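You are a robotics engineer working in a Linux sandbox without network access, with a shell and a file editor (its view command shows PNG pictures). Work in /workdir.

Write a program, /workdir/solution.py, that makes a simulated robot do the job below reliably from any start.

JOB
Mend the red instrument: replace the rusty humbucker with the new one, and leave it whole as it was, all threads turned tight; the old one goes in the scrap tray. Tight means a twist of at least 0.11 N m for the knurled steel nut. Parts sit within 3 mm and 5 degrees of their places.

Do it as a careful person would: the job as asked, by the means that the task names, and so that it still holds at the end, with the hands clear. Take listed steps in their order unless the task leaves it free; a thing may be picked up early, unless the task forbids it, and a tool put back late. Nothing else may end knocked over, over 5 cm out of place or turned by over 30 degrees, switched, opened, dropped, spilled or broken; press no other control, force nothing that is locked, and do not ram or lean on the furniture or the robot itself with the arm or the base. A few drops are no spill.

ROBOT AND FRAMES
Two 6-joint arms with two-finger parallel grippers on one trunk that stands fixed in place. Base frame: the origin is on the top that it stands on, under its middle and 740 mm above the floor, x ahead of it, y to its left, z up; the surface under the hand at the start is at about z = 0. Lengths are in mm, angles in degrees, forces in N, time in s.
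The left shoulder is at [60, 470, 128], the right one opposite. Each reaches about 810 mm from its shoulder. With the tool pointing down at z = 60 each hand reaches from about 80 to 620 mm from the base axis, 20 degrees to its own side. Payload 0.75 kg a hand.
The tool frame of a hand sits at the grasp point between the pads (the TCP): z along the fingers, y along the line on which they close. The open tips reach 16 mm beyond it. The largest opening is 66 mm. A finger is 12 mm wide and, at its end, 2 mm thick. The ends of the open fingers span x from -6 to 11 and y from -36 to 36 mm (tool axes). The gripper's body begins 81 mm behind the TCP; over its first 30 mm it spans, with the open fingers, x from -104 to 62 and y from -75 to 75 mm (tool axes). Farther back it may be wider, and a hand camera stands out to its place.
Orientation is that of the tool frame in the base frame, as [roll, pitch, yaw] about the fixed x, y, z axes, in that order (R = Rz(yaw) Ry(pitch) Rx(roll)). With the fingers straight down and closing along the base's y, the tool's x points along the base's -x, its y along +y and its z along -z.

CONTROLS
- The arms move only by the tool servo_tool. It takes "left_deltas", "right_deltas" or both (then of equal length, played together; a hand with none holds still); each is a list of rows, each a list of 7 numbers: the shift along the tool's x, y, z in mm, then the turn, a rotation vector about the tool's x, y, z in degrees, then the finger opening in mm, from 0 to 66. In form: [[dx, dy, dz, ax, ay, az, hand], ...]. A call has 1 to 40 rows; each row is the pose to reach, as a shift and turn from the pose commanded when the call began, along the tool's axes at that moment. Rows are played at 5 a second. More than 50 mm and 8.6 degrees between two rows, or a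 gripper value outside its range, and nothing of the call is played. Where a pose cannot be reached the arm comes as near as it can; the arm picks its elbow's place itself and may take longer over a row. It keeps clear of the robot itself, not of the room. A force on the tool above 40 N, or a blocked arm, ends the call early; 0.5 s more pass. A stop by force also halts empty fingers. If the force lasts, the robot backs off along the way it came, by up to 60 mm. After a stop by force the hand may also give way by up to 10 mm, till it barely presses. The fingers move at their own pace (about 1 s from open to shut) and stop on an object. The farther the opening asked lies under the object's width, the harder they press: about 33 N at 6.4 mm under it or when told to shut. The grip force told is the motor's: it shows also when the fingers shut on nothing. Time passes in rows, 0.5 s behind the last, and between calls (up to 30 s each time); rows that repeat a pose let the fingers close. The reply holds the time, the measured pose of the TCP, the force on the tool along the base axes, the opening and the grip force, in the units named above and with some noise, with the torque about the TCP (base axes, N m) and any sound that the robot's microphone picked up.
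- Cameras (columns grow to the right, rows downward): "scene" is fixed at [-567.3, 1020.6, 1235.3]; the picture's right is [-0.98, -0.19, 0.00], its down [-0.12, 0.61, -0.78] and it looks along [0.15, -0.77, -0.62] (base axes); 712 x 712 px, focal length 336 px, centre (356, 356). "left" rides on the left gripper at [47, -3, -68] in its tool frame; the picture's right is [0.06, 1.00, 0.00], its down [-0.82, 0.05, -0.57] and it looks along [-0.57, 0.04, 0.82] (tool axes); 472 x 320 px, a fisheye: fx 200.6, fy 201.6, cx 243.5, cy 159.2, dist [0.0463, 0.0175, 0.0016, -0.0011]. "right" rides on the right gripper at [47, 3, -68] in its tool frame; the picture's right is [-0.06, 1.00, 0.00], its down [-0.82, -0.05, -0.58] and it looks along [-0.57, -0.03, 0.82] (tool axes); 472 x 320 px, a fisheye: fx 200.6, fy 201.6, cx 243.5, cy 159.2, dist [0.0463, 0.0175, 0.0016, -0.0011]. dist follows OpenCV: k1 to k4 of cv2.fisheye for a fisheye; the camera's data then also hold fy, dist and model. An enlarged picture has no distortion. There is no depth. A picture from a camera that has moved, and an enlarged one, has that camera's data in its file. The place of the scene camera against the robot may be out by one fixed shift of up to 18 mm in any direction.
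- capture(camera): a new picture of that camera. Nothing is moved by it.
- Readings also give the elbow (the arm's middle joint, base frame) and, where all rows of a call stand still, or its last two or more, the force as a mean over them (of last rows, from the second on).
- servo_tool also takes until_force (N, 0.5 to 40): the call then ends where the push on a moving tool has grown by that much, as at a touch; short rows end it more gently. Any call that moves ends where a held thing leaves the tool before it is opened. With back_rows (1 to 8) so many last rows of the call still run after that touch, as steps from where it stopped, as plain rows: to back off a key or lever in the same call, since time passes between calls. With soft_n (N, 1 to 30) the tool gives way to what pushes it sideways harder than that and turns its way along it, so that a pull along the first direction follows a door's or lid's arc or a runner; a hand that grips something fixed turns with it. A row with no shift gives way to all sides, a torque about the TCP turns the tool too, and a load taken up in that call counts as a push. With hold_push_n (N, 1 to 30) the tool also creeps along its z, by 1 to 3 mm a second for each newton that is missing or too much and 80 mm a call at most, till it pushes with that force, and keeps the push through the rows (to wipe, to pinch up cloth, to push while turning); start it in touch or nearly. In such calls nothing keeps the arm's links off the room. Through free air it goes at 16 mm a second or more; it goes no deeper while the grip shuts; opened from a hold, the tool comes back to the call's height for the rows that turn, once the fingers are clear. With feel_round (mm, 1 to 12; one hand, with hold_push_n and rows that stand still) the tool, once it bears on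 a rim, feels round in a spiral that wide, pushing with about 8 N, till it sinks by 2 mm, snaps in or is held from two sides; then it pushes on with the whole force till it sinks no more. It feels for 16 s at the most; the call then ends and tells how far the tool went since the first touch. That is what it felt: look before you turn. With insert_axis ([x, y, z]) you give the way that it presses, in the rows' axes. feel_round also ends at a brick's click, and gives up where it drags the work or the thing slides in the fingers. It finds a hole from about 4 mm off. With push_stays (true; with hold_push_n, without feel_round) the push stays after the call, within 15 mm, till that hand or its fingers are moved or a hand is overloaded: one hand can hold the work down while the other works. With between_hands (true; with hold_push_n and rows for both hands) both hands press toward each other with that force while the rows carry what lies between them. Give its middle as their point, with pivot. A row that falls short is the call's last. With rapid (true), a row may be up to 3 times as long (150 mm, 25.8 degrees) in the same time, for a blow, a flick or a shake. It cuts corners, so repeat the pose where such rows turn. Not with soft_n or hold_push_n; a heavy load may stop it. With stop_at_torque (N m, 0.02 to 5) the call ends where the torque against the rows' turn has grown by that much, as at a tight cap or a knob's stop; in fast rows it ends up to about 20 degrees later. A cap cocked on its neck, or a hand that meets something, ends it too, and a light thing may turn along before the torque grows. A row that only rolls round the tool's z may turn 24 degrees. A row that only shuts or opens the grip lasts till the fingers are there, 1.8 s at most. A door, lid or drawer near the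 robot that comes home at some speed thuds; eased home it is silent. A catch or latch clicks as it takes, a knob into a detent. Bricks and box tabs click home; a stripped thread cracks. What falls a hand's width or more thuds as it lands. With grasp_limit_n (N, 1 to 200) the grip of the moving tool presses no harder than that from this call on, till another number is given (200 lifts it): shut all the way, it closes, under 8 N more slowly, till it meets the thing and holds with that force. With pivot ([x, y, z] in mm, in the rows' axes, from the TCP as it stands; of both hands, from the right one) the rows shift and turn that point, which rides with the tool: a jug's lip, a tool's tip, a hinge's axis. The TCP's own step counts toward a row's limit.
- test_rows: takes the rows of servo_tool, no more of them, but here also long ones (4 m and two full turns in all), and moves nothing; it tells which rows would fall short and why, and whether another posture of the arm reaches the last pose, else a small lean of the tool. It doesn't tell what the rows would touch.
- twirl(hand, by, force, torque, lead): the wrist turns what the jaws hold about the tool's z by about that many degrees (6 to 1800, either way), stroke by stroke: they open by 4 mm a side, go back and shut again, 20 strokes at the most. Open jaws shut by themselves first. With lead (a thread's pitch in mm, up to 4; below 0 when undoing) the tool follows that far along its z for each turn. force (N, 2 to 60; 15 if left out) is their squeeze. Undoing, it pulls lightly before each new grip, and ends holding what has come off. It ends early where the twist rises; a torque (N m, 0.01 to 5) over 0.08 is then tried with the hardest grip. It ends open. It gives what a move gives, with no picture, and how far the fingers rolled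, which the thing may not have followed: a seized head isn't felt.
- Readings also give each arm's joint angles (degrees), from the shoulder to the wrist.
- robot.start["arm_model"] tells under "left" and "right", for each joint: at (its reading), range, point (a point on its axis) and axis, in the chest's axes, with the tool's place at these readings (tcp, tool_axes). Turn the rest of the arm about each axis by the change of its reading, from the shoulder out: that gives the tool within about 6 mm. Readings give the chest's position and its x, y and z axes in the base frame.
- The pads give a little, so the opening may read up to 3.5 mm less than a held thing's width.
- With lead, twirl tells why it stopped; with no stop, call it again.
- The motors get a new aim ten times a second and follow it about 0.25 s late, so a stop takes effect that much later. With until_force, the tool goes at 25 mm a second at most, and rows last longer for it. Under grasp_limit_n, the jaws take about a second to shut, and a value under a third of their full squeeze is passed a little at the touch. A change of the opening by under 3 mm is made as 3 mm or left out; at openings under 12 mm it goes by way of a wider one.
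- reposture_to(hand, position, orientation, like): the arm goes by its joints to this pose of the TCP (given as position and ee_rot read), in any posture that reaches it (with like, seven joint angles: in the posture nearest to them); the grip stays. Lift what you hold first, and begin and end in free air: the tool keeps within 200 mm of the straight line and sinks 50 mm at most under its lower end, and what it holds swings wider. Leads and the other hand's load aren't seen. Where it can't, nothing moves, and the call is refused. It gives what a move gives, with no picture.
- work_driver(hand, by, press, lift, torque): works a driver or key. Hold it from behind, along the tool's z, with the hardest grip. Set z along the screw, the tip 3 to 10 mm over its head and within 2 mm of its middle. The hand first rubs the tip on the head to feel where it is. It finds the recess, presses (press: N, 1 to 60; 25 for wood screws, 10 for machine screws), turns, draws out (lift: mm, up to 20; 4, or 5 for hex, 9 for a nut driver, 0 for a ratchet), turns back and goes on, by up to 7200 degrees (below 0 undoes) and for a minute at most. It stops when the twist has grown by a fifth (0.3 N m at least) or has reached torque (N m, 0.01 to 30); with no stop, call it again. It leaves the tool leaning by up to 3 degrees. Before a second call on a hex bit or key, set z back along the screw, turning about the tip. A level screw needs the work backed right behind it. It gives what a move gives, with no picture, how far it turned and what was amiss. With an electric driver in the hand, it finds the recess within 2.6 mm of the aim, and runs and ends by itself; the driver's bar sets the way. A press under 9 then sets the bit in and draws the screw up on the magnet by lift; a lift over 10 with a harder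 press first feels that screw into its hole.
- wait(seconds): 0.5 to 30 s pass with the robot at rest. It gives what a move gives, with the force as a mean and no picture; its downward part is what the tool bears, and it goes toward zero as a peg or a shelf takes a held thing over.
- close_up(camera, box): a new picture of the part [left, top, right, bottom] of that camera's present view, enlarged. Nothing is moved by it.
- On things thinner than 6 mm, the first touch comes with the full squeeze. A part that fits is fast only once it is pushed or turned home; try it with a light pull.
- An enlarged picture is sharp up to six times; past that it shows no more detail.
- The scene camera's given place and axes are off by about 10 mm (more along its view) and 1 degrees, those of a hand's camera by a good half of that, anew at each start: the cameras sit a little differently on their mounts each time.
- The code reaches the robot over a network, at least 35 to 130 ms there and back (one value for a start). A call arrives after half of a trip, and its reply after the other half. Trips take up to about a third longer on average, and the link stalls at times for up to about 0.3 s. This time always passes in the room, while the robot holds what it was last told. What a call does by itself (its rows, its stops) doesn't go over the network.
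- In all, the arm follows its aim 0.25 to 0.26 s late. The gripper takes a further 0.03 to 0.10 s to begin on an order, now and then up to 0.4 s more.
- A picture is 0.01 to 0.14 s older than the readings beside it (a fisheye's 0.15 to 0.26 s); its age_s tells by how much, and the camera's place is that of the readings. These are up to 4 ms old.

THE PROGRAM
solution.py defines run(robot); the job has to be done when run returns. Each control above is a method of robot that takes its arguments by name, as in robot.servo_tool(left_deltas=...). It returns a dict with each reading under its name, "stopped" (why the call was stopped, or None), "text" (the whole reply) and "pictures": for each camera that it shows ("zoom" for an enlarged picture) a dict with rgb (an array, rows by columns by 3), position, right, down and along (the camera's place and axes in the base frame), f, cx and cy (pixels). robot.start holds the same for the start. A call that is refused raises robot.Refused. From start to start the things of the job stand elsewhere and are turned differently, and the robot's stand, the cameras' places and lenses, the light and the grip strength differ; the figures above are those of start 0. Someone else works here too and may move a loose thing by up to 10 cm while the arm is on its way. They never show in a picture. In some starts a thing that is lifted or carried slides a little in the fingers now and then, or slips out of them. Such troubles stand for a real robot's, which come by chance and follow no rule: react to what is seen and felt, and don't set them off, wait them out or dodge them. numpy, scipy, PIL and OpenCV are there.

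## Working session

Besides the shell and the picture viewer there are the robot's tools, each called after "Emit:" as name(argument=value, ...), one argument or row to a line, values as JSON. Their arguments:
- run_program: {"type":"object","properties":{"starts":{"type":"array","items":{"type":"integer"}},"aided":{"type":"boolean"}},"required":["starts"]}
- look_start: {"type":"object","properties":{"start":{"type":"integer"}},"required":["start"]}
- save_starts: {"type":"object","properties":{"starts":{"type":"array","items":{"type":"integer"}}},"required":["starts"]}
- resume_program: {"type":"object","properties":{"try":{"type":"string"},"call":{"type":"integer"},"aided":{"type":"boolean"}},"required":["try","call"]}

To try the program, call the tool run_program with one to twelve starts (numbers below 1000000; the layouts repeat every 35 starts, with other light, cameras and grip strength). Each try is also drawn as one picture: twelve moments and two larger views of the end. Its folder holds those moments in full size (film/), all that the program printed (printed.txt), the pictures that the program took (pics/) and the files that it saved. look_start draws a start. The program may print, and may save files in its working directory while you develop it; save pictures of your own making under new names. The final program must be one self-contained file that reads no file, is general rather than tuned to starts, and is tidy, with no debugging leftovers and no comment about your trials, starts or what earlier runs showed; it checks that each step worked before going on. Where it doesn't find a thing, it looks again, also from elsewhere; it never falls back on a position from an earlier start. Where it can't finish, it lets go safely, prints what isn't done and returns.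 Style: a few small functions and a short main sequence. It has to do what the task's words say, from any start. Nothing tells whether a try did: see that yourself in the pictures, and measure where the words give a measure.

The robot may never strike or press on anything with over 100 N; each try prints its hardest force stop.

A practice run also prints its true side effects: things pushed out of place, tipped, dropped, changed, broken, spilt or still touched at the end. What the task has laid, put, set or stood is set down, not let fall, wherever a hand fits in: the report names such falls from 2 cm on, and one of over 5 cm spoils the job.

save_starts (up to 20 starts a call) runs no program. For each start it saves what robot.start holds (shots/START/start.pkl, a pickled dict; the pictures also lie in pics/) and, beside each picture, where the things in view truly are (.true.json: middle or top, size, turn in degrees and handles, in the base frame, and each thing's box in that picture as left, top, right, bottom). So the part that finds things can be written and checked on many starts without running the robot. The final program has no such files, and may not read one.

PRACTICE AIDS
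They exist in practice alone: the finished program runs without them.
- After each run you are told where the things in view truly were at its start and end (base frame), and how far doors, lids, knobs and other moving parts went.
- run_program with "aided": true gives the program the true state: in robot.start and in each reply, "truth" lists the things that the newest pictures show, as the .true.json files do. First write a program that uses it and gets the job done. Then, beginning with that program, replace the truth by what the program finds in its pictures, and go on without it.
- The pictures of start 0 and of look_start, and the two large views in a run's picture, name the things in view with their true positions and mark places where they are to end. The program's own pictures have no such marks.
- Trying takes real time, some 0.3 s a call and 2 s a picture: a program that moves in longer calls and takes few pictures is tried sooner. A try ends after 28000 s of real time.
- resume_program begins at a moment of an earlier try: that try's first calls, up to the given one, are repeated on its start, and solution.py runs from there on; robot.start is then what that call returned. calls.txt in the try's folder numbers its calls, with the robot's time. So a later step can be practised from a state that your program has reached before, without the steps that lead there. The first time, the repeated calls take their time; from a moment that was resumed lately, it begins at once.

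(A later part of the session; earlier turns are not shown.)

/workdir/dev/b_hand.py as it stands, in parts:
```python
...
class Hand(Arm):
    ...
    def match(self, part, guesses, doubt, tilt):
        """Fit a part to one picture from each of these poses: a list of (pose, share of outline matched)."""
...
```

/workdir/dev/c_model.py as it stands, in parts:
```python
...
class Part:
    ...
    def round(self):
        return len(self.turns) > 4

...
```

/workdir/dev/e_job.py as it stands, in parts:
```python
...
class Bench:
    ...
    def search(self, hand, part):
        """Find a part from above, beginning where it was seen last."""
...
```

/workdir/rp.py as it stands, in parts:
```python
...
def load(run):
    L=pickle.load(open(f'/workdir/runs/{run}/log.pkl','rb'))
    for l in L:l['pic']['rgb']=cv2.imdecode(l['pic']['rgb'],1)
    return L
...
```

```bash
cd /workdir && sed -n '655,850p' runs/046_start31/printed.txt | cut -c1-200 | awk 'NR<75 || NR>120' | sed 's/stopped in row/SIR/; s/the force on the tool changed by as much as was asked.*//'
```

```text
   fit closed_model #[135, 136] share 1.00 d [0.21 0.07 0.1 ] [-0.07 -0.04  0.02]
 > fix True [ 0.45 -0.81 -0.92  0.87 -0.17  2.78]
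   fit nut_model #[137] share 0.85 d [ 0.03 -0.02 -0.04] [-0.05  0.04  0.  ]
 > see_held True [-1.    0.12  0.31 -0.07 -0.89 -0.  ]
  l feel [267.8 -36.6  95.3] miss [-0.2 -0.9  5.8] [-0.3  0.  -0.1] gap 15.8 c716 
  l reach [267.8 -36.6  95.3] miss [-0.2 -0.8  2.8] [-0.3 -0.1 -0.1] gap 15.8 c717 
  l reach [267.8 -36.7  95.3] miss [-0.3 -0.3  0.8] [-0.1  0.1 -0.1] gap 15.8 c718 
   fit closed_model #[138, 139] share 1.00 d [-0.08  0.1   0.3 ] [ 0.06 -0.02  0.01]
 > fix True [ 0.53 -0.92 -1.22  0.81 -0.14  2.77]
   fit nut_model #[140] share 0.86 d [-0.01 -0.02  0.13] [-0.05  0.01  0.  ]
 > see_held True [-0.99  0.11  0.29 -0.03 -0.87 -0.  ]
  l feel [267.8 -36.6  74.3] miss [-0.6 -0.8 -3.3] [-0.1  0.1 -0.1] gap 15.8 c723 SIR 8 (left hand): 
  l feel [267.8 -36.6  74.3] miss [-0.5 -0.9 -3.8] [ 0.1  0.2 -0.2] gap 15.8 c725 SIR 3 (left hand): 
  l insert [268.3 -35.7  99.3] miss [-0.5  0.1  0.3] [-0.3 -0.1  0.1] gap 15.8 c726 
   fit nut_model #[141] share 0.87 d [-0.22 -0.01  0.19] [-0.15 -0.06 -0.  ]
 > see_held True [-1.05  0.11  0.31  0.06 -0.93  0.02]
  l feel [267.7 -36.6  95.3] miss [ 0.2 -1.   2.3] [-0.3  0.1 -0.1] gap 15.8 c728 
  l reach [267.9 -36.6  95.3] miss [-0.  -0.4 -0.4] [-0.  0. -0.] gap 15.8 c729 
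   fit closed_model #[142, 143] share 1.00 d [-0.02 -0.16 -0.12] [ 0.02  0.   -0.02]
 > fix True [ 0.55 -0.75 -1.1   0.79 -0.15  2.79]
   fit nut_model #[144] share 0.87 d [-0.   -0.01 -0.01] [-0.05  0.02 -0.  ]
 > see_held True [-1.05  0.11  0.31  0.1  -0.9   0.02]
  l feel [267.7 -36.7  95.3] miss [ 0.2 -0.3 -0.6] [ 0.1  0.  -0.2] gap 15.8 c733 
   fit closed_model #[145, 146] share 1.00 d [-0.15  0.17 -0.24] [-0.01 -0.    0.01]
 > fix True [ 0.7  -0.92 -0.86  0.8  -0.14  2.77]
   fit nut_model #[147] share 0.85 d [-0.01 -0.01  0.01] [-0.09  0.   -0.  ]
 > see_held True [-1.05  0.09  0.3   0.2  -0.9   0.02]
  l feel [267.7 -36.7  74.3] miss [  0.6  -2.5 -16.7] [-0.4 -0.3 -0.2] gap 15.8 c738 SIR 4 (left hand): 
  l feel [267.7 -36.7  74.3] miss [  0.6  -2.6 -16.5] [-0.5 -0.3 -0.1] gap 15.8 c740 SIR 2 (left hand): 
  l press at [269.4 -37.3  74. ] j6 64.4 F [0.8, -1.7, 2.2] Tz 0.01 gap 15.8 c742 the left tool went since the first touch: [2.2, -3.0, -16.6] | SIR 5 (left hand): it sank and bears again, 
  l press at [269.4 -37.3  74. ] j6 64.4 F [2.5, -6.7, 6.7] Tz 0.04 gap 15.8 c744 
   fit nut_model #[148] share 0.70 d [0.05 0.03 0.08] [1.   0.21 0.  ]
 > see_held True [-1.24  0.16  0.45 -0.82 -0.67  0.03]
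  l grip at [269.5 -37.3  73.6] j6 64.4 F [2.6, -6.0, 1.6] Tz 0.04 gap 27.7 c746 
  l roll at [269.7 -37.2  73.7] j6 164.6 F [0.9, -3.9, 0.6] Tz -0.02 gap 27.7 c747 
  l grip at [269.6 -37.4  73.6] j6 164.8 F [1.6, -5.3, 1.0] Tz 0.03 gap 16.2 c748 
  l roll at [269.7 -37.3  73.2] j6 -164.2 F [1.4, -4.5, -0.2] Tz 0.0 gap 15.8 c749 
  l grip at [269.3 -36.   70.2] j6 -164.2 F [2.9, -7.2, 0.6] Tz -0.04 gap 28.1 c750 
  l roll at [269.6 -35.5  69.9] j6 164.6 F [2.1, -5.4, 0.9] Tz -0.02 gap 28.1 c751 
  l feel [270.3 -37.4  73.6] miss [-0.3 -1.1  2. ] [-0.2  0.2 -0.2] gap 28.1 c752 
  l reach [270.3 -37.4  73.6] miss [-0.6 -1.3  1.9] [-0.1 -0.2 -0.2] gap 28.1 c753 
  l reach [270.3 -37.3  73.6] miss [-0.3 -1.2  1.2] [-0.3  0.2 -0.2] gap 28.1 c754 
  l reach [270.3 -37.3  73.6] miss [-0.8 -0.5  0.8] [ 0.  -0.1 -0.2] gap 28.1 c755 
  l grip at [269.4 -37.7  72.8] j6 164.9 F [2.6, -8.8, 5.8] Tz -0.01 gap 15.8 c756 
  l roll at [269.5 -37.6  71.9] j6 -164.2 F [-3.9, 8.0, 0.8] Tz 0.02 gap 15.8 c757 
  l grip at [269.8 -37.6  70. ] j6 -164.4 F [2.3, -6.0, 1.7] Tz -0.02 gap 27.7 c758 
  l roll at [270.  -37.2  69.5] j6 164.8 F [-0.2, -2.0, 0.4] Tz -0.03 gap 27.7 c759 
  l feel [270.3 -37.4  72.7] miss [-1.6 -1.5  2.8] [-0.1 -0.  -0.3] gap 27.7 c760 
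  l reach [270.3 -37.4  72.7] miss [-0.8  0.1 -0.3] [-0.   0.1 -0. ] gap 27.7 c761 
  l grip at [269.6 -38.3  73.1] j6 164.8 F [2.3, -6.8, 5.1] Tz -0.03 gap 15.8 c762 
  l roll at [269.9 -38.2  72.5] j6 -164.6 F [0.7, -3.0, 4.5] Tz 0.02 gap 15.8 c763 
  l grip at [270.2 -38.3  71.5] j6 -164.7 F [0.0, -0.7, 0.2] Tz 0.0 gap 27.7 c764 
  l roll at [270.7 -37.5  68.9] j6 164.5 F [1.6, -3.1, 0.6] Tz 0.01 gap 27.7 c765 
  l feel [270.3 -37.4  71.8] miss [-0.3 -0.2  2.8] [ 0.   0.2 -0.2] gap 27.7 c766 
  l reach [270.6 -37.3  71.8] miss [-0.2 -0.1  0.1] [ 0.  -0.1 -0. ] gap 27.7 c767 
  l grip at [269.6 -38.   72.8] j6 164.6 F [1.8, -8.8, 7.5] Tz 0.0 gap 15.8 c768 
  l roll at [269.8 -38.   72. ] j6 -164.4 F [0.3, -0.9, -0.1] Tz 0.01 gap 15.8 c769 
  l grip at [269.9 -37.9  70.6] j6 -164.4 F [2.0, -6.0, 1.8] Tz 0.0 gap 27.7 c770 
  l roll at [271.  -37.6  69.6] j6 164.4 F [-0.4, 1.1, -1.2] Tz -0.03 gap 27.7 c771 
  l grip at [269.4 -38.4  69.6] j6 164.6 F [1.1, -5.3, 6.8] Tz -0.02 gap 15.8 c772 
  l roll at [270.1 -38.   69.3] j6 -164.5 F [0.1, -1.6, 0.5] Tz 0.03 gap 15.8 c773 
  l grip at [270.  -37.5  67.7] j6 -164.7 F [2.9, -7.1, 2.6] Tz -0.02 gap 27.7 c774 
  l roll at [272.  -34.7  67.8] j6 164.6 F [0.4, -1.7, 0.4] Tz 0.0 gap 27.7 c775 
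  l feel [270.3 -37.4  70.5] miss [ 0. -1.  2.] [-0.1  0.2 -0.2] gap 27.7 c776 
  l reach [270.6 -37.2  70.5] miss [-0.4  0.3  1.2] [0.1 0.1 0. ] gap 27.7 c777 
  l grip at [269.3 -37.9  69.1] j6 165.0 F [1.1, -2.5, 3.3] Tz 0.01 gap 16.5 c778 
  l roll at [269.2 -37.9  69.1] j6 153.4 F [1.1, -2.3, 2.9] Tz 0.01 gap 16.5 c779 
  l roll at [269.1 -37.9  69.1] j6 141.6 F [2.0, -7.1, 7.6] Tz -0.02 gap 16.5 c780 
  l roll at [269.  -37.9  69. ] j6 129.9 F [1.9, -4.8, 5.2] Tz -0.02 gap 16.5 c781 
  l roll at [268.9 -37.8  69. ] j6 118.2 F [-2.6, 4.2, -0.1] Tz -0.02 gap 16.5 c782 
  l roll at [268.8 -37.7  69. ] j6 106.7 F [-3.2, 7.6, -0.3] Tz 0.03 gap 16.5 c783 
  l roll at [268.8 -37.7  68.9] j6 95.1 F [3.4, -6.8, 7.9] Tz 0.03 gap 16.5 c784 
  l roll at [268.8 -37.5  69.2] j6 83.5 F [-0.1, 0.0, -0.9] Tz 0.02 gap 16.5 c785 
  l roll at [268.7 -37.4  69.1] j6 71.8 F [-1.1, 1.8, -0.3] Tz -0.02 gap 16.5 c786 
   fit nut_model #[151] share 0.39 d [-1.32  2.08  3.67] [11.96 -4.75 -0.03]
 > search nut [269.5 -37.3  52.9   7.7   2. ]
  l travel [268.5 -36.5 136. ] miss [-1.  1. -1.] [-0.2 -0.1 -0.2] gap 28.1 c819 
  l travel [268.5 -36.5 116. ] miss [ 0.1 -1.   1. ] [-0.3 -0.2 -0.2] gap 28.1 c820 
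   fit closed_model #[152, 153] share 1.00 d [ 1.44 -0.42  0.03] [-0.77  0.21  0.04]
 > fix True [ 0.66 -0.57 -0.79  0.66 -0.17  2.78]
  l travel [268.5 -36.5  88. ] miss [-2.5 -0.1 -1.4] [ 0.1  0.1 -0.2] gap 28.1 c823 
   fit closed_model #[154, 155] share 1.00 d [0.2  0.19 0.16] [ 0.04 -0.08  0.03]
 > fix True [ 0.46 -0.77 -0.95  0.62 -0.09  2.75]
  l feel [268.5 -36.5  72. ] miss [-1.7 -1.1 -1.5] [ 0.1 -0.  -0.1] gap 28.1 c826 
  l reach [268.2 -36.2  73.4] miss [-0.5 -1.   2. ] [-0.1 -0.1 -0.1] gap 28.1 c827 
  l reach [268.5 -36.5  72. ] miss [-0.8  0.  -0.6] [-0.   0.3 -0. ] gap 28.1 c828 
  l grip at [269.5 -36.7  71.9] j6 64.8 F [-0.5, 3.3, -2.5] Tz -0.01 gap 28.1 c829 
  l roll at [269.8 -36.6  71.2] j6 -164.4 F [-2.4, 4.7, -1.3] Tz 0.02 gap 28.1 c830 
  l grip at [269.2 -37.2  71.8] j6 -164.7 F [-3.6, 7.3, 0.4] Tz 0.05 gap 16.5 c831 
  l roll at [268.9 -37.2  72.5] j6 164.4 F [-0.9, -0.1, 0.3] Tz -0.01 gap 16.5 c832 
  l grip at [269.  -36.9  71.2] j6 164.7 F [2.8, -5.8, 0.8] Tz 0.01 gap 28.4 c833 
  l roll at [269.2 -37.   70.9] j6 -164.5 F [1.4, -5.2, 0.7] Tz 0.06 gap 28.4 c834 
  l grip at [269.  -37.1  70.9] j6 -164.7 F [0.9, -0.7, -0.4] Tz -0.02 gap 16.5 c835 
  l roll at [269.1 -37.1  71.7] j6 165.0 F [-1.1, 3.0, -2.1] Tz -0.02 gap 16.5 c836 
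  l grip at [269.1 -37.1  71.7] j6 165.2 F [0.5, -0.8, -0.5] Tz -0.02 gap 27.4 c837 
  l roll at [269.4 -36.9  71.5] j6 -164.7 F [-1.4, 1.9, -0.6] Tz -0.01 gap 27.4 c838 
  l grip at [269.1 -37.3  71.5] j6 -164.8 F [1.2, -2.5, 1.6] Tz 0.01 gap 16.5 c839 
  l roll at [269.2 -37.5  71.8] j6 164.6 F [-0.7, 1.6, -2.0] Tz -0.01 gap 16.2 c840 
  l grip at [269.2 -37.5  71.8] j6 164.8 F [0.2, -0.6, 1.3] Tz -0.01 gap 28.4 c841 
  l roll at [270.3 -37.1  73.9] j6 -164.5 F [0.0, 0.5, 0.2] Tz 0.03 gap 28.4 c842 
  l feel [268.5 -36.5  72.7] miss [-0.3 -0.5 -1. ] [-0.1  0.3  0.1] gap 28.4 c843 
  l grip at [268.3 -36.3  73.7] j6 -164.7 F [1.7, -3.6, 1.0] Tz -0.05 gap 15.8 c844 
  l roll at [269.1 -36.   74.4] j6 164.5 F [0.0, 2.1, 0.4] Tz -0.02 gap 15.8 c845 
  l grip at [269.1 -36.   74.4] j6 164.8 F [0.1, -1.3, 0.4] Tz -0.02 gap 28.1 c846 
  l roll at [268.7 -34.8  71.9] j6 -164.6 F [3.6, -7.8, 0.8] Tz 0.02 gap 28.1 c847 
  l feel [268.5 -36.5  73.6] miss [ 0.4 -1.   2.1] [-0.1 -0.   0.2] gap 28.1 c848 
  l reach [268.5 -36.5  73.6] miss [ 0.  -0.1  0. ] [-0. -0.  0.] gap 28.1 c849 
  l grip at [268.5 -36.8  75. ] j6 -164.9 F [0.5, -2.3, 0.8] Tz 0.0 gap 15.8 c850 
  l roll at [269.2 -36.6  75.6] j6 164.7 F [0.0, 0.0, -1.0] Tz 0.01 gap 15.8 c851 
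  l grip at [269.1 -36.2  74.1] j6 165.0 F [-0.5, -2.0, 0.0] Tz 0.03 gap 28.1 c852 
  l roll at [269.2 -35.7  72.7] j6 -164.6 F [-0.1, 0.5, -0.7] Tz 0.01 gap 28.1 c853 
  l feel [268.5 -36.5  74.5] miss [-0.3 -0.4 -0.4] [ 0.1  0.2 -0. ] gap 28.1 c854 
  l grip at [268.3 -36.2  75.4] j6 -164.6 F [-0.9, 1.1, 0.2] Tz -0.01 gap 16.2 c855 
  l roll at [269.1 -36.1  75.8] j6 164.5 F [2.9, -7.2, 3.8] Tz -0.06 gap 15.8 c856 
  l grip at [269.1 -36.   74.9] j6 164.8 F [0.0, -0.6, -0.4] Tz 0.02 gap 28.1 c857 
  l roll at [269.4 -35.2  74.4] j6 -164.4 F [-1.5, 3.7, -2.0] Tz 0.01 gap 28.1 c858 
  l feel [268.5 -36.5  74.6] miss [-1.  -0.6  0.5] [0.  0.2 0. ] gap 28.1 c859 
  l reach [268.4 -36.3  74.1] miss [-0.1 -0.4  1.3] [-0.1 -0.1 -0. ] gap 28.1 c860 
  l reach [268.8 -36.4  74.6] miss [-0.4  0.6  0.1] [0.1 0.2 0. ] gap 28.1 c861 
  l grip at [269.2 -37.   74.6] j6 -164.4 F [0.7, -1.3, 0.0] Tz -0.01 gap 16.2 c862 
  l roll at [269.3 -36.6  74.7] j6 164.7 F [-1.0, 2.2, -0.1] Tz -0.01 gap 15.8 c863 
  l feel [269.3 -36.6  83.7] miss [ 0.   1.1 -2.1] [ 0.1  0.  -0.2] gap 15.8 c864 
  l feel [269.3 -37.7 107.8] miss [ 0.4 -1.   6.5] [-0.4 -0.2 -0. ] gap 15.8 c865 
  l roll at [268.5 -36.3  99. ] j6 65.2 F [3.3, -9.6, 0.8] Tz -0.01 gap 15.8 c866 
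   fit nut_model #[156] share 0.86 d [-0.01  0.06 -0.32] [-0.02  0.17  0.  ]
 > see_held True [-0.02  0.12  0.54 -0.03  0.15 -0.05]
  l travel [268.4 -36.6 115.5] miss [-0.5  0.2 -1.3] [0.1 0.  0. ] gap 15.8 c868 
   fit closed_model #[157, 158] share 1.00 d [-0.12 -0.06  0.12] [-0.24  0.08 -0.08]
 > fix True [ 0.59 -0.71 -1.07  0.85 -0.18  2.84]
   fit nut_model #[159] share 0.89 d [ 0.04 -0.02 -0.05] [-0.05 -0.14  0.  ]
 > see_held True [-0.08  0.11  0.59  0.02  0.01 -0.06]
  l feel [268.4 -36.6  95.6] miss [-0.4 -1.   5.4] [-0.3  0.1 -0.1] gap 15.8 c872 
  l reach [268.4 -36.6  95.6] miss [-0.2 -1.2  1.1] [-0.3  0.  -0.1] gap 15.8 c873 
   fit closed_model #[160, 161] share 1.00 d [-0.16  0.01 -0.21] [ 0.06 -0.03  0.04]
 > fix True [ 0.75 -0.71 -0.86  0.79 -0.15  2.8 ]
   fit nut_model #[162] share 0.85 d [ 0.12 -0.02  0.07] [-0.04  0.1   0.  ]
 > see_held True [-0.08  0.1   0.63  0.06  0.12 -0.06]
  l feel [268.4 -36.6  95.6] miss [-0.8  0.5  0.8] [ 0.3  0.1 -0. ] gap 15.8 c877 
  l reach [268.4 -36.6  95.6] miss [-0.8  0.5  0.7] [ 0.2  0.1 -0. ] gap 15.8 c878 
  l reach [268.4 -36.6  95.6] miss [-0.7  0.5  0.4] [ 0.2  0.1 -0. ] gap 15.8 c879 
  l reach [268.4 -36.6  95.6] miss [ 1.2 -0.5  3.4] [-0.2 -0.  -0. ] gap 15.8 c880 
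  l reach [268.4 -36.6  95.6] miss [-0.1 -0.2 -1.4] [-0.   0.1 -0. ] gap 15.8 c881 
   fit closed_model #[163, 164] share 1.00 d [0.28 0.35 0.  ] [ 0.   -0.02  0.03]
 > fix True [ 0.47 -1.07 -0.86  0.79 -0.13  2.77]
   fit nut_model #[165] share 0.84 d [-0.02 -0.01  0.04] [-0.05 -0.04  0.  ]
 > see_held True [-0.07  0.09  0.59  0.1   0.08 -0.05]
  l feel [268.4 -36.6  74.6] miss [-0.7 -0.9 -3.8] [ 0.3  0.2 -0. ] gap 16.2 c886 SIR 8 (left hand): 
  l feel [268.4 -36.6  74.6] miss [-0.7  0.3 -2.3] [ 0.4  0.3 -0.1] gap 16.2 c888 SIR 3 (left hand): 
  l press at [269.7 -37.4  74.7] j6 64.7 F [1.4, -3.8, 9.1] Tz 0.0 gap 15.8 c890 
   fit nut_model #[166] share 0.70 d [ 0.19  0.02 -0.26] [0.81 0.25 0.  ]
```

```bash
cd /workdir && sed -n '725,775p' runs/046_start31/printed.txt | cut -c1-330; python3 - <<'E'
import pickle,numpy as np
np.set_printoptions(precision=2,suppress=True,linewidth=200)
M=pickle.load(open('runs/046_start31/moves.pkl','rb'))
for i,m in enumerate(M):
    if '59' in m['text'] and 'force' in m['text']:
        for k in M[i-3:i+2]:
            print(k['by'],k['q'],k['qa'],k['aim'][:3,3],k['read'][:3,3],k['text'][:300])
E
```

```text
  l roll at [268.8 -37.7  69. ] j6 106.7 F [-3.2, 7.6, -0.3] Tz 0.03 gap 16.5 c783 
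  l roll at [268.8 -37.7  68.9] j6 95.1 F [3.4, -6.8, 7.9] Tz 0.03 gap 16.5 c784 
  l roll at [268.8 -37.5  69.2] j6 83.5 F [-0.1, 0.0, -0.9] Tz 0.02 gap 16.5 c785 
  l roll at [268.7 -37.4  69.1] j6 71.8 F [-1.1, 1.8, -0.3] Tz -0.02 gap 16.5 c786 
  l roll at [268.7 -37.3  69.1] j6 60.5 F [0.0, 0.3, 0.0] Tz 0.06 gap 16.5 c787 
  l roll at [268.7 -37.1  69. ] j6 48.9 F [-0.6, 2.4, 0.0] Tz 0.02 gap 16.5 c788 
  l roll at [268.8 -37.   69. ] j6 37.4 F [-2.0, 4.6, 0.0] Tz 0.04 gap 16.2 c789 
  l roll at [268.9 -36.9  68.9] j6 25.8 F [-0.3, 3.5, 0.5] Tz 0.02 gap 16.2 c790 
  l roll at [269.  -36.8  68.8] j6 14.1 F [-0.8, 2.9, -0.6] Tz 0.05 gap 16.2 c791 
  l roll at [269.1 -36.7  68.7] j6 2.6 F [2.0, -6.9, 6.3] Tz 0.03 gap 16.2 c792 
  l roll at [269.2 -36.7  68.7] j6 -8.9 F [-1.4, -0.2, 0.0] Tz 0.06 gap 16.2 c793 
  l roll at [269.3 -36.7  68.7] j6 -20.6 F [0.1, -0.2, 0.0] Tz 0.03 gap 16.2 c794 
  l roll at [269.3 -36.7  68.6] j6 -32.0 F [0.3, -1.0, -0.2] Tz 0.04 gap 16.2 c795 
  l roll at [269.4 -36.7  68.6] j6 -43.4 F [1.8, -3.5, -0.4] Tz 0.0 gap 16.2 c796 
  l roll at [269.6 -36.5  68.5] j6 -54.7 F [-1.1, 1.8, 0.8] Tz 0.01 gap 16.2 c797 
  l roll at [269.7 -36.6  68.4] j6 -66.3 F [1.7, -2.5, 5.4] Tz -0.02 gap 16.2 c798 
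  l roll at [269.7 -36.6  68.4] j6 -77.7 F [1.8, -4.4, -0.9] Tz 0.03 gap 16.2 c799 
  l roll at [269.8 -36.6  68.4] j6 -89.1 F [0.3, -0.8, -0.5] Tz 0.06 gap 16.2 c800 
  l roll at [269.8 -36.7  68.3] j6 -100.4 F [1.8, -3.6, 3.3] Tz 0.02 gap 16.2 c801 
  l roll at [269.8 -36.8  68.3] j6 -111.8 F [2.3, -7.2, 3.7] Tz 0.04 gap 16.2 c802 
  l roll at [269.8 -36.9  68.3] j6 -123.1 F [0.3, -2.7, 0.4] Tz 0.03 gap 16.2 c803 
  l roll at [269.7 -36.9  68.2] j6 -134.7 F [-1.2, 0.5, 0.4] Tz 0.0 gap 16.2 c804 
  l roll at [269.8 -37.   68.2] j6 -146.2 F [-0.4, -1.1, -0.3] Tz 0.01 gap 15.8 c805 
  l roll at [269.5 -37.4  68.4] j6 -157.6 F [-0.2, -0.1, 0.4] Tz 0.01 gap 15.8 c806 
  l roll at [269.4 -37.4  68.4] j6 -169.1 F [-0.4, -1.5, 0.1] Tz 0.01 gap 15.8 c807 
  l grip at [269.8 -37.7  68.4] j6 -169.3 F [1.0, -3.5, 1.0] Tz -0.02 gap 28.1 c808 
Trying again: the left hand met something on its way
  l grip at [277.9 -15.   68.6] j6 9.4 F [1.2, -3.4, 0.5] Tz 0.02 gap 37.6 c811 
  l release [277.6 -16.6 108.6] miss [ 0.2 -1.9  9.1] [-0.9 -0.5 -0.1] gap 37.6 c812 
  l rise [277.4 -14.7 136. ] miss [-0.5 -0.2  0.1] [-0.  -0.   0.1] gap 37.6 c813 
  l travel [268.5  80.  200. ] miss [ 1.4 -0.6 -3.5] [ 0.3 -0.1 -0.1] gap 66.0 c814 
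  l travel [268.5  80.  200. ] miss [ 0.3 -1.7  2.2] [-0.  -0.2 -0.1] gap 66.0 c815 
   fit closed_model #[149, 150] share 0.95 d [-1.41  0.08 -0.1 ] [ 0.92 -0.18 -0.05]
 > fix True [ 2.1  -1.   -0.76 -0.11  0.06  2.82]
   fit nut_model #[151] share 0.74 d [ 0.83 -0.07  3.63] [ 1.89  0.36 -5.57]
   fit nut_model #[151] share 0.79 d [ 1.66 -1.56 -1.7 ] [-24.88  -0.76  -0.45]
   fit nut_model #[151] share 0.75 d [ 0.99 -0.43 -0.02] [-17.04 -16.2   -2.89]
   fit nut_model #[151] share 0.83 d [ 1.01 -0.65 -0.23] [  0.02 -23.97   7.93]
   fit nut_model #[151] share 0.76 d [ 1.02 -0.52 -0.14] [ 19.05 -16.46  -7.44]
   fit nut_model #[151] share 0.57 d [-1.11  3.04  5.29] [ 5.36 -9.56  4.28]
   fit nut_model #[151] share 0.57 d [-1.04  2.91  5.12] [-0.08  4.78 -1.07]
   fit nut_model #[151] share 0.57 d [-2.67  6.32 10.49] [-18.98   3.38  -8.81]
   fit nut_model #[151] share 0.77 d [ 1.38 -0.98 -0.83] [-17.63  16.64  -1.73]
   fit nut_model #[151] share 0.50 d [-0.99  4.29  5.18] [14.82 -0.58  8.2 ]
   fit nut_model #[151] share 0.39 d [-1.6   3.81  5.05] [4.62 5.45 0.64]
   fit nut_model #[151] share 0.34 d [-2.96  5.52  7.35] [-0.07 11.33 -1.01]
   fit nut_model #[151] share 0.39 d [-1.32  2.08  3.67] [11.96 -4.75 -0.03]
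   fit nut_model #[151] share 0.50 d [-0.99  4.29  5.18] [14.82 -0.58  8.2 ]
   fit nut_model #[151] share 0.39 d [-1.6   3.81  5.05] [4.62 5.45 0.64]
   fit nut_model #[151] share 0.34 d [-2.96  5.52  7.35] [-0.07 11.33 -1.01]
   fit nut_model #[151] share 0.39 d [-1.32  2.08  3.67] [11.96 -4.75 -0.03]
```

```bash
cd /workdir && sed -n '806,813p' runs/046_start31/calls.txt | cut -c1-700; head -5 runs/046_start31/calls.txt | cut -c1-300; python3 - <<'E'
import pickle,numpy as np
np.set_printoptions(precision=2,suppress=True,linewidth=200)
M=pickle.load(open('runs/046_start31/moves.pkl','rb'))
idx=[i for i,m in enumerate(M) if m['q'] is not None and abs(m['q'][5]+169.3)<0.3]
print(idx)
for k in M[idx[0]-2:idx[-1]+3]:
    print(k['by'],k['q'],k['qa'],k['aim'][:3,3],k['read'][:3,3],k['text'][:300])
E
python3 - <<'E'
import pickle
s=pickle.load(open('/workdir/shots/0/start.pkl','rb'))
print(s['arm_model']['left']['range'])
E
```

```text
806 1091.7 s servo_tool
807 1092.7 s servo_tool
808 1093.7 s servo_tool
809 1096.5 s servo_tool
810 1097.3 s reposture_to
811 1098.3 s servo_tool
812 1100.1 s servo_tool
813 1101.7 s servo_tool
1 2.6 s servo_tool
2 3.4 s reposture_to
3 4.8 s servo_tool
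4 6.2 s servo_tool
5 7.6 s servo_tool
[597, 598]
roll [  67.58   40.75   58.45   -0.     77.74 -146.23] [  67.45   39.85   58.06    0.02   77.79 -146.73] [271.06 -37.81  79.77] [269.1 -36.1  69.1] 
roll [  67.62   40.78   58.36    0.02   77.78 -157.59] [  67.46   39.77   58.21   -0.01   77.59 -158.22] [271.15 -37.92  79.78] [268.8 -36.5  69.3] 
roll [  67.6    40.65   58.59    0.09   77.54 -169.1 ] [  67.49   39.77   58.22    0.     77.58 -169.58] [270.81 -38.06  79.74] [268.7 -36.5  69.3] 
grip [  67.62   40.69   58.52   -0.02   77.49 -169.27] [  67.49   39.68   58.34    0.     77.4  -169.1 ] [270.89 -38.25  80.02] [269.1 -36.8  69.3] 
grip [66.2  40.15 59.41 -0.92 81.65  9.47] [66.16 38.94 59.26 -0.97 81.47  9.58] [278.75 -16.03  81.5 ] [277.2 -14.1  69.5] 
move [66.22 40.   53.77 -0.84 88.45  9.46] [66.25 38.18 52.56 -0.96 88.72  9.57] [278.4  -17.48 123.6 ] [276.7 -13.8 100.4] 
[[-175.0, 175.0], [-104.0, 70.0], [0.0, 0.0], [2.0, 178.0], [-175.0, 175.0], [-105.0, 126.0], [-175.0, 175.0]]
```

```bash
cd /workdir && python3 - <<'E'
import re,glob,numpy as np
np.set_printoptions(precision=1,suppress=True,linewidth=220)
for d in sorted(glob.glob('runs/046_start*')):
    L=open(d+'/printed.txt').read().split('\n'); tag='';out={}
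    prev=None
    for i,l in enumerate(L):
        if l.startswith('=='): tag=l.split()[1]
        m=re.match(r'  [lr] grip at \[(.*?)\] j6 (\S+) .* gap (\S+)',l)
        if m and 26<float(m[3])<30 and re.match(r'  [lr] roll',L[i+1]) and re.match(r'  [lr] roll',L[i-1]):
            p=[np.array(re.search(r'at \[(.*?)\]',L[k])[1].split(),float) for k in (i-1,i+1)]
            out.setdefault(tag,[]).append((p[1][2]-p[0][2],p[1][2]-16-52,np.linalg.norm((p[1]-p[0])[:2])))
    print(d)
    for t,v in out.items():
        v=np.array(v); print('  ',t,'dz',v[:,0],'tip',v[:,1],'dxy max',v[:,2].max().round(1))
E
```

```text
runs/046_start1
   undo0 dz [0.  0.  0.2 0.3 0.3 0.3] tip [3.5 2.5 3.2 4.1 6.6 7.4] dxy max 0.6
   undo1 dz [-1.  -2.  -1.9 -1.3 -2.  -2.3] tip [1.2 0.9 1.8 3.6 4.1 4.7] dxy max 2.3
   undo2 dz [3.5 2.6 0.9 2.2 1.5 2.6] tip [7.6 6.2 4.7 8.2 7.9 9. ] dxy max 1.6
   nut0 dz [ 0.1 -0.1  0.  -0.2  0.1  0.2] tip [6.2 5.9 2.5 2.  2.1 2.2] dxy max 2.7
   nut1 dz [2.2 1.5 0.7 1.1 0.4 1.8] tip [8.4 6.8 4.9 5.5 3.  4.6] dxy max 0.8
runs/046_start18
runs/046_start27
   undo0 dz [0.1 0.2 0.2 0.2 0.1 0.4] tip [2.  2.8 3.6 4.7 6.1 7. ] dxy max 0.9
   undo1 dz [ 0.2 -0.2 -0.1 -0.1  1.1 -0.1] tip [2.3 3.2 3.7 4.3 7.5 6.4] dxy max 2.0
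   undo2 dz [3.4 2.9 3.6 3.3 2.2 2.7] tip [7.7 6.2 6.8 9.3 8.5 9.5] dxy max 0.9
   nut0 dz [ 0.1  0.1 -0.2 -0.3  0.4  0.3] tip [5.9 5.5 5.  4.4 1.7 2.7] dxy max 2.2
   nut1 dz [-0.2 -1.  -0.3  0.7  0.1  1.2] tip [6.3 4.8 4.1 3.5 2.7 3.1] dxy max 1.1
   nut2 dz [ 0.2  0.8  1.7  0.2 -0.9  0.9] tip [5.2 4.6 5.5 4.1 2.7 3.2] dxy max 0.9
runs/046_start31
   undo0 dz [-0.7 -0.2  0.1 -0.8  0.9  1.1] tip [3.2 3.4 4.  3.7 6.8 7.6] dxy max 1.3
   undo1 dz [ 2.1  3.7  1.3  0.3 -0.9  0.5] tip [3.5 6.5 5.2 5.9 5.3 6.1] dxy max 2.2
   undo2 dz [0.1 0.3 0.1 0.5 0.7 0.3] tip [3.  4.1 5.  6.5 7.7 7.8] dxy max 1.9
   nut0 dz [-1.6 -0.4 -0.5 -0.2  0.7 -0.1] tip [4.3 3.5 2.7 1.4 1.6 1. ] dxy max 1.2
   nut1 dz [-3.3 -2.4 -3.6 -2.4 -1.5 -1.6 -0.2  2.1 -2.5 -2.9 -1.4  0.1 -1.9 -1.2 -0.2 -1.2  0.5] tip [ 1.9  1.5  0.9  1.6 -0.2  2.9  3.5  5.9  3.9  4.7  6.4  5.2  2.6  2.   2.1  0.7  4.1] dxy max 3.8
   nut2 dz [0.4 1.1 1.1 0.2 0.4 1.1] tip [6.4 7.1 6.4 3.1 3.4 4.5] dxy max 2.1
runs/046_start6
   undo0 dz [0.3 0.2 0.4 0.6 0.5 0.4] tip [3.3 4.4 6.  7.1 6.3 7.6] dxy max 0.7
   undo1 dz [0.4 0.8 0.3 0.3 0.2 0.5] tip [2.7 4.5 5.4 6.4 7.3 8.5] dxy max 0.5
   undo2 dz [0.  0.1 0.2 0.5 0.4 0.2] tip [3.1 3.4 4.3 5.4 6.4 7.3] dxy max 0.6
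   nut0 dz [ 0.1 -0.9 -0.1 -0.7  0.3  0.4] tip [6.6 2.9 5.2 1.8 1.8 2. ] dxy max 3.2
   nut1 dz [-0.7 -0.3 -0.4  0.3 -0.1  0.3] tip [5.3 4.5 3.7 3.6 2.9 3. ] dxy max 1.8
   nut2 dz [2.  1.2 0.9 3.2 2.2 1.9] tip [8.1 7.3 3.8 6.3 3.9 4.1] dxy max 2.1
runs/046_start8
   undo0 dz [0.2 0.  0.5 0.8 0.5 0.5] tip [3.2 4.1 6.5 5.8 6.8 8.2] dxy max 1.0
   undo1 dz [-1.  -0.5 -0.4  0.1  0.3  0.1] tip [2.2 2.3 2.8 5.2 6.1 6.4] dxy max 0.9
   undo2 dz [-1.4 -0.9 -1.1 -1.2 -0.9 -1. ] tip [1.4 2.7 2.7 3.2 4.6 6.2] dxy max 1.7
   nut0 dz [ 0.2  0.1  0.1 -0.2  0.2 -0.3] tip [5.5 4.8 4.2 4.  3.7 2.7] dxy max 1.0
   nut1 dz [1.5 1.3 0.6 0.7 1.6 0.8] tip [9.  5.5 5.3 3.5 4.6 3.3] dxy max 1.2
   nut2 dz [-1.6 -2.   0.  -0.6 -2.5 -0.8] tip [3.  3.9 3.4 3.7 0.5 1.7] dxy max 1.5
```

```bash
cd /workdir && cat > q9.py <<'E'
"""q9.py RUN [tags]: last fine strokes of screw_down: j6, Tz, nut axis in tool frame"""
import pickle,sys,glob,re,numpy as np
from numpy.linalg import inv
np.set_printoptions(precision=2,suppress=True,linewidth=220)
for d in sorted(glob.glob('runs/'+sys.argv[1]+'*')):
    M=pickle.load(open(d+'/moves.pkl','rb'))
    for tag in sys.argv[2:] or ('nut0','nut1','nut2'):
        m=[k for k in M if k['tag']==tag]
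        idx=[i for i,k in enumerate(m) if k['by']=='roll' and k['T'][2]>0.085 and i and abs(k['q'][5]-m[i-1]['q'][5])<14]
        if not idx: continue
        a=idx[0]-2;b=idx[-1]+2
        s=[k for k in m[a:b] if k['by']=='roll']
        p0=s[0]['read']
        print(d[5:],tag,'j6 %.0f'%s[0]['q'][5])
        print('   T ',np.array([k['T'][2] for k in s]))
        print('   dj',-np.diff([k['q'][5] for k in s],prepend=s[0]['q'][5]).round(1))
        print('   x ',np.cumsum([0]+[(inv(a['read'])@b['read'])[0,3] for a,b in zip(s,s[1:])]).round(1))
        print('   y ',np.cumsum([0]+[(inv(a['read'])@b['read'])[1,3] for a,b in zip(s,s[1:])]).round(1))
E
python3 q9.py 046
```

```text
046_start1 nut0 j6 -7
   T  [ 0.04 -0.01  0.09  0.05  0.07  0.06  0.07  0.15  0.14  0.15  0.19  0.2   0.19  0.23]
   dj [-0.  11.8 11.1  3.5  3.1  3.2  3.2 10.7  2.5  2.7  2.4  2.3  2.2  2.2]
   x  [ 0.  -0.3 -0.4 -0.4 -0.4 -0.4 -0.3 -0.1 -0.1 -0.1 -0.1 -0.1  0.1  0.2]
   y  [0.  0.3 0.6 0.7 0.7 0.8 0.6 0.8 0.8 0.9 0.9 1.  1.4 1.4]
046_start1 nut1 j6 -90
   T  [0.07 0.08 0.09 0.1  0.13 0.21 0.18 0.2  0.26]
   dj [-0.  11.3 11.   2.9  3.   2.4  2.6  2.2  2.4]
   x  [0.  1.1 1.3 1.2 1.1 1.2 1.3 1.3 1.1]
   y  [ 0.  -0.   0.2  0.3  0.4  0.4  0.5  0.5  0.8]
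046_start27 nut0 j6 -23
   T  [0.01 0.08 0.13 0.08 0.11 0.12 0.14 0.13 0.18 0.22 0.17 0.2  0.21 0.19 0.14 0.17 0.11 0.02]
   dj [-0.  11.4 11.   3.2  3.2  2.8  2.7  3.1  3.   2.5  2.6  2.7  2.4  2.4  2.6  2.8  3.1  3.7]
   x  [0.  0.  0.1 0.  0.  0.1 0.1 0.2 0.2 0.4 0.5 0.6 0.9 1.2 1.5 1.8 2.3 6.7]
   y  [ 0.   0.   0.1  0.1  0.1  0.1  0.1  0.2  0.1  0.1 -0.  -0.  -0.  -0.   0.3  0.5  0.5  0.6]
046_start27 nut1 j6 -18
   T  [0.04 0.02 0.13 0.07 0.03 0.09 0.14 0.1  0.11 0.15 0.25 0.16 0.19 0.24]
   dj [-0.  11.2 11.1  2.9  3.2  2.9  2.6  2.9  2.6  2.6  2.2  2.5  2.   2.3]
   x  [0.  0.  0.1 0.1 0.3 0.3 0.4 0.4 0.4 0.6 0.7 0.8 0.9 1. ]
   y  [ 0.  -0.1 -0.1 -0.1 -0.2 -0.1 -0.1 -0.1 -0.1 -0.1 -0.1 -0.1 -0.1 -0. ]
046_start27 nut2 j6 -32
   T  [ 0.03  0.06  0.16  0.15  0.16  0.14  0.14  0.14 -0.04]
   dj [-0.  11.3 10.6  2.7  2.5  2.6  2.8  2.7  3.7]
   x  [0.  0.  0.1 0.3 0.5 0.8 1.2 1.6 4.7]
   y  [0.  0.2 0.3 0.4 0.5 0.7 0.8 0.9 1.4]
046_start31 nut0 j6 -32
   T  [ 0.03  0.05  0.11  0.09  0.08  0.13  0.12  0.1   0.16  0.12  0.13  0.16 -0.07]
   dj [-0.  11.2 11.1  3.3  3.4  3.3  3.1  3.3  3.   2.7  2.9  2.8  4.2]
   x  [ 0.  -0.1  0.   0.1  0.3  0.5  0.5  0.7  0.9  1.1  1.2  1.7  4.6]
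   y  [0.  0.2 0.6 0.7 0.8 0.9 1.  1.1 1.1 1.1 1.3 1.3 2.2]
046_start31 nut1 j6 -22
   T  [0.01 0.07 0.11 0.13 0.16 0.2  0.21 0.24]
   dj [-0.  11.3 10.9  3.   2.8  2.6  2.5  2.6]
   x  [0.  0.  0.1 0.1 0.1 0.2 0.2 0.4]
   y  [ 0.  -0.   0.1  0.1  0.1  0.2  0.1  0. ]
046_start31 nut2 j6 -49
   T  [0.02 0.02 0.09 0.1  0.1  0.12 0.15 0.15 0.2  0.18 0.17 0.2  0.12 0.05]
   dj [-0.  11.8 11.6  3.6  3.3  3.2  3.1  2.8  2.7  2.9  3.   2.9  3.3  3.7]
   x  [0.  0.1 0.2 0.3 0.3 0.3 0.4 0.5 0.6 0.9 1.1 1.5 1.8 5.2]
   y  [0.  0.2 0.5 0.6 0.7 0.9 1.  1.1 1.1 1.2 1.3 1.3 1.2 1.8]
046_start6 nut0 j6 -66
   T  [ 0.03  0.05  0.09  0.08  0.06  0.04  0.05  0.03  0.05  0.02  0.02 -0.01  0.04  0.04 -0.01  0.03 -0.01  0.05  0.05  0.04  0.01  0.02  0.01 -0.01  0.03  0.04  0.02  0.02  0.03 -0.02  0.07  0.12  0.12  0.03  0.09  0.11
  0.14  0.13  0.17  0.2   0.18  0.23  0.23]
   dj [  -0.    11.2   11.2    3.4    3.7    3.4    3.3   11.6   11.3   11.6   11.6   11.6   11.5 -335.8   11.8   12.1   11.5   11.5   11.5   11.3   11.9   11.6   11.8   11.7   11.6   11.7   11.8   11.5   11.4   11.8   11.3
   11.2    3.     3.4    3.6    3.4    3.2    3.     2.7    2.5    2.8    2.5    2.5]
   x  [ 0.  -0.  -0.1 -0.1 -0.1 -0.1 -0.1 -0.1  0.2  0.2  0.1  0.1  0.1  0.2 -0.4 -0.4 -0.3 -0.3 -0.3 -0.3 -0.4 -0.4 -0.3 -0.4 -0.4 -0.4 -0.4 -0.4 -0.4 -0.3 -0.3 -0.4 -0.3 -0.3 -0.3 -0.  -0.   0.   0.   0.1  0.2  0.2  0.2]
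   y  [0.  0.1 0.2 0.2 0.2 0.3 0.3 0.4 0.4 0.5 0.6 0.6 0.8 1.  1.  1.  1.1 1.1 1.1 1.1 1.1 1.1 1.2 1.3 1.3 1.3 1.3 1.3 1.3 1.4 1.4 1.4 1.4 1.4 1.5 1.4 1.4 1.5 1.5 1.6 1.5 1.6 1.6]
046_start6 nut1 j6 -9
   T  [0.   0.08 0.09 0.12 0.19 0.23]
   dj [-0.  11.4 10.9  3.   2.7  2.7]
   x  [0.  0.1 0.2 0.2 0.2 0.2]
   y  [0.  0.1 0.3 0.4 0.4 0.5]
046_start6 nut2 j6 -88
   T  [0.08 0.07 0.19 0.18 0.22 0.22]
   dj [-0.  11.3 10.2  2.6  2.4  2.3]
   x  [ 0.  -0.   0.   0.1  0.1  0.2]
   y  [ 0.  -0.2 -0.4 -0.4 -0.5 -0.5]
046_start8 nut0 j6 -43
   T  [0.08 0.06 0.15 0.12 0.17 0.23 0.23]
   dj [-0.  11.5 10.8  2.7  2.5  2.3  2.2]
   x  [ 0.  -0.1  0.5  0.5  0.5  0.6  0.7]
   y  [ 0.  -0.1 -0.2 -0.1 -0.1 -0.2 -0.1]
046_start8 nut1 j6 -78
   T  [0.01 0.03 0.09 0.08 0.16 0.15 0.15 0.22 0.21]
   dj [-0.  11.6 11.4  3.1  2.8  2.8  2.7  2.3  2.4]
   x  [0.  0.  0.  0.  0.1 0.1 0.1 0.1 0.2]
   y  [ 0.   0.  -0.1 -0.1 -0.2 -0.2 -0.2 -0.2 -0.2]
046_start8 nut2 j6 -32
   T  [0.01 0.06 0.14 0.1  0.13 0.12 0.15 0.18 0.17 0.16 0.25 0.25]
   dj [-0.  11.3 11.   2.9  2.9  2.6  2.5  2.4  2.4  2.1  2.   2.1]
   x  [ 0.  -0.6 -0.8 -0.8 -0.8 -0.8 -0.8 -0.8 -0.7 -0.7 -0.7 -0.6]
   y  [ 0.  -0.2 -0.5 -0.5 -0.5 -0.5 -0.6 -0.6 -0.7 -0.7 -0.7 -0.8]
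```

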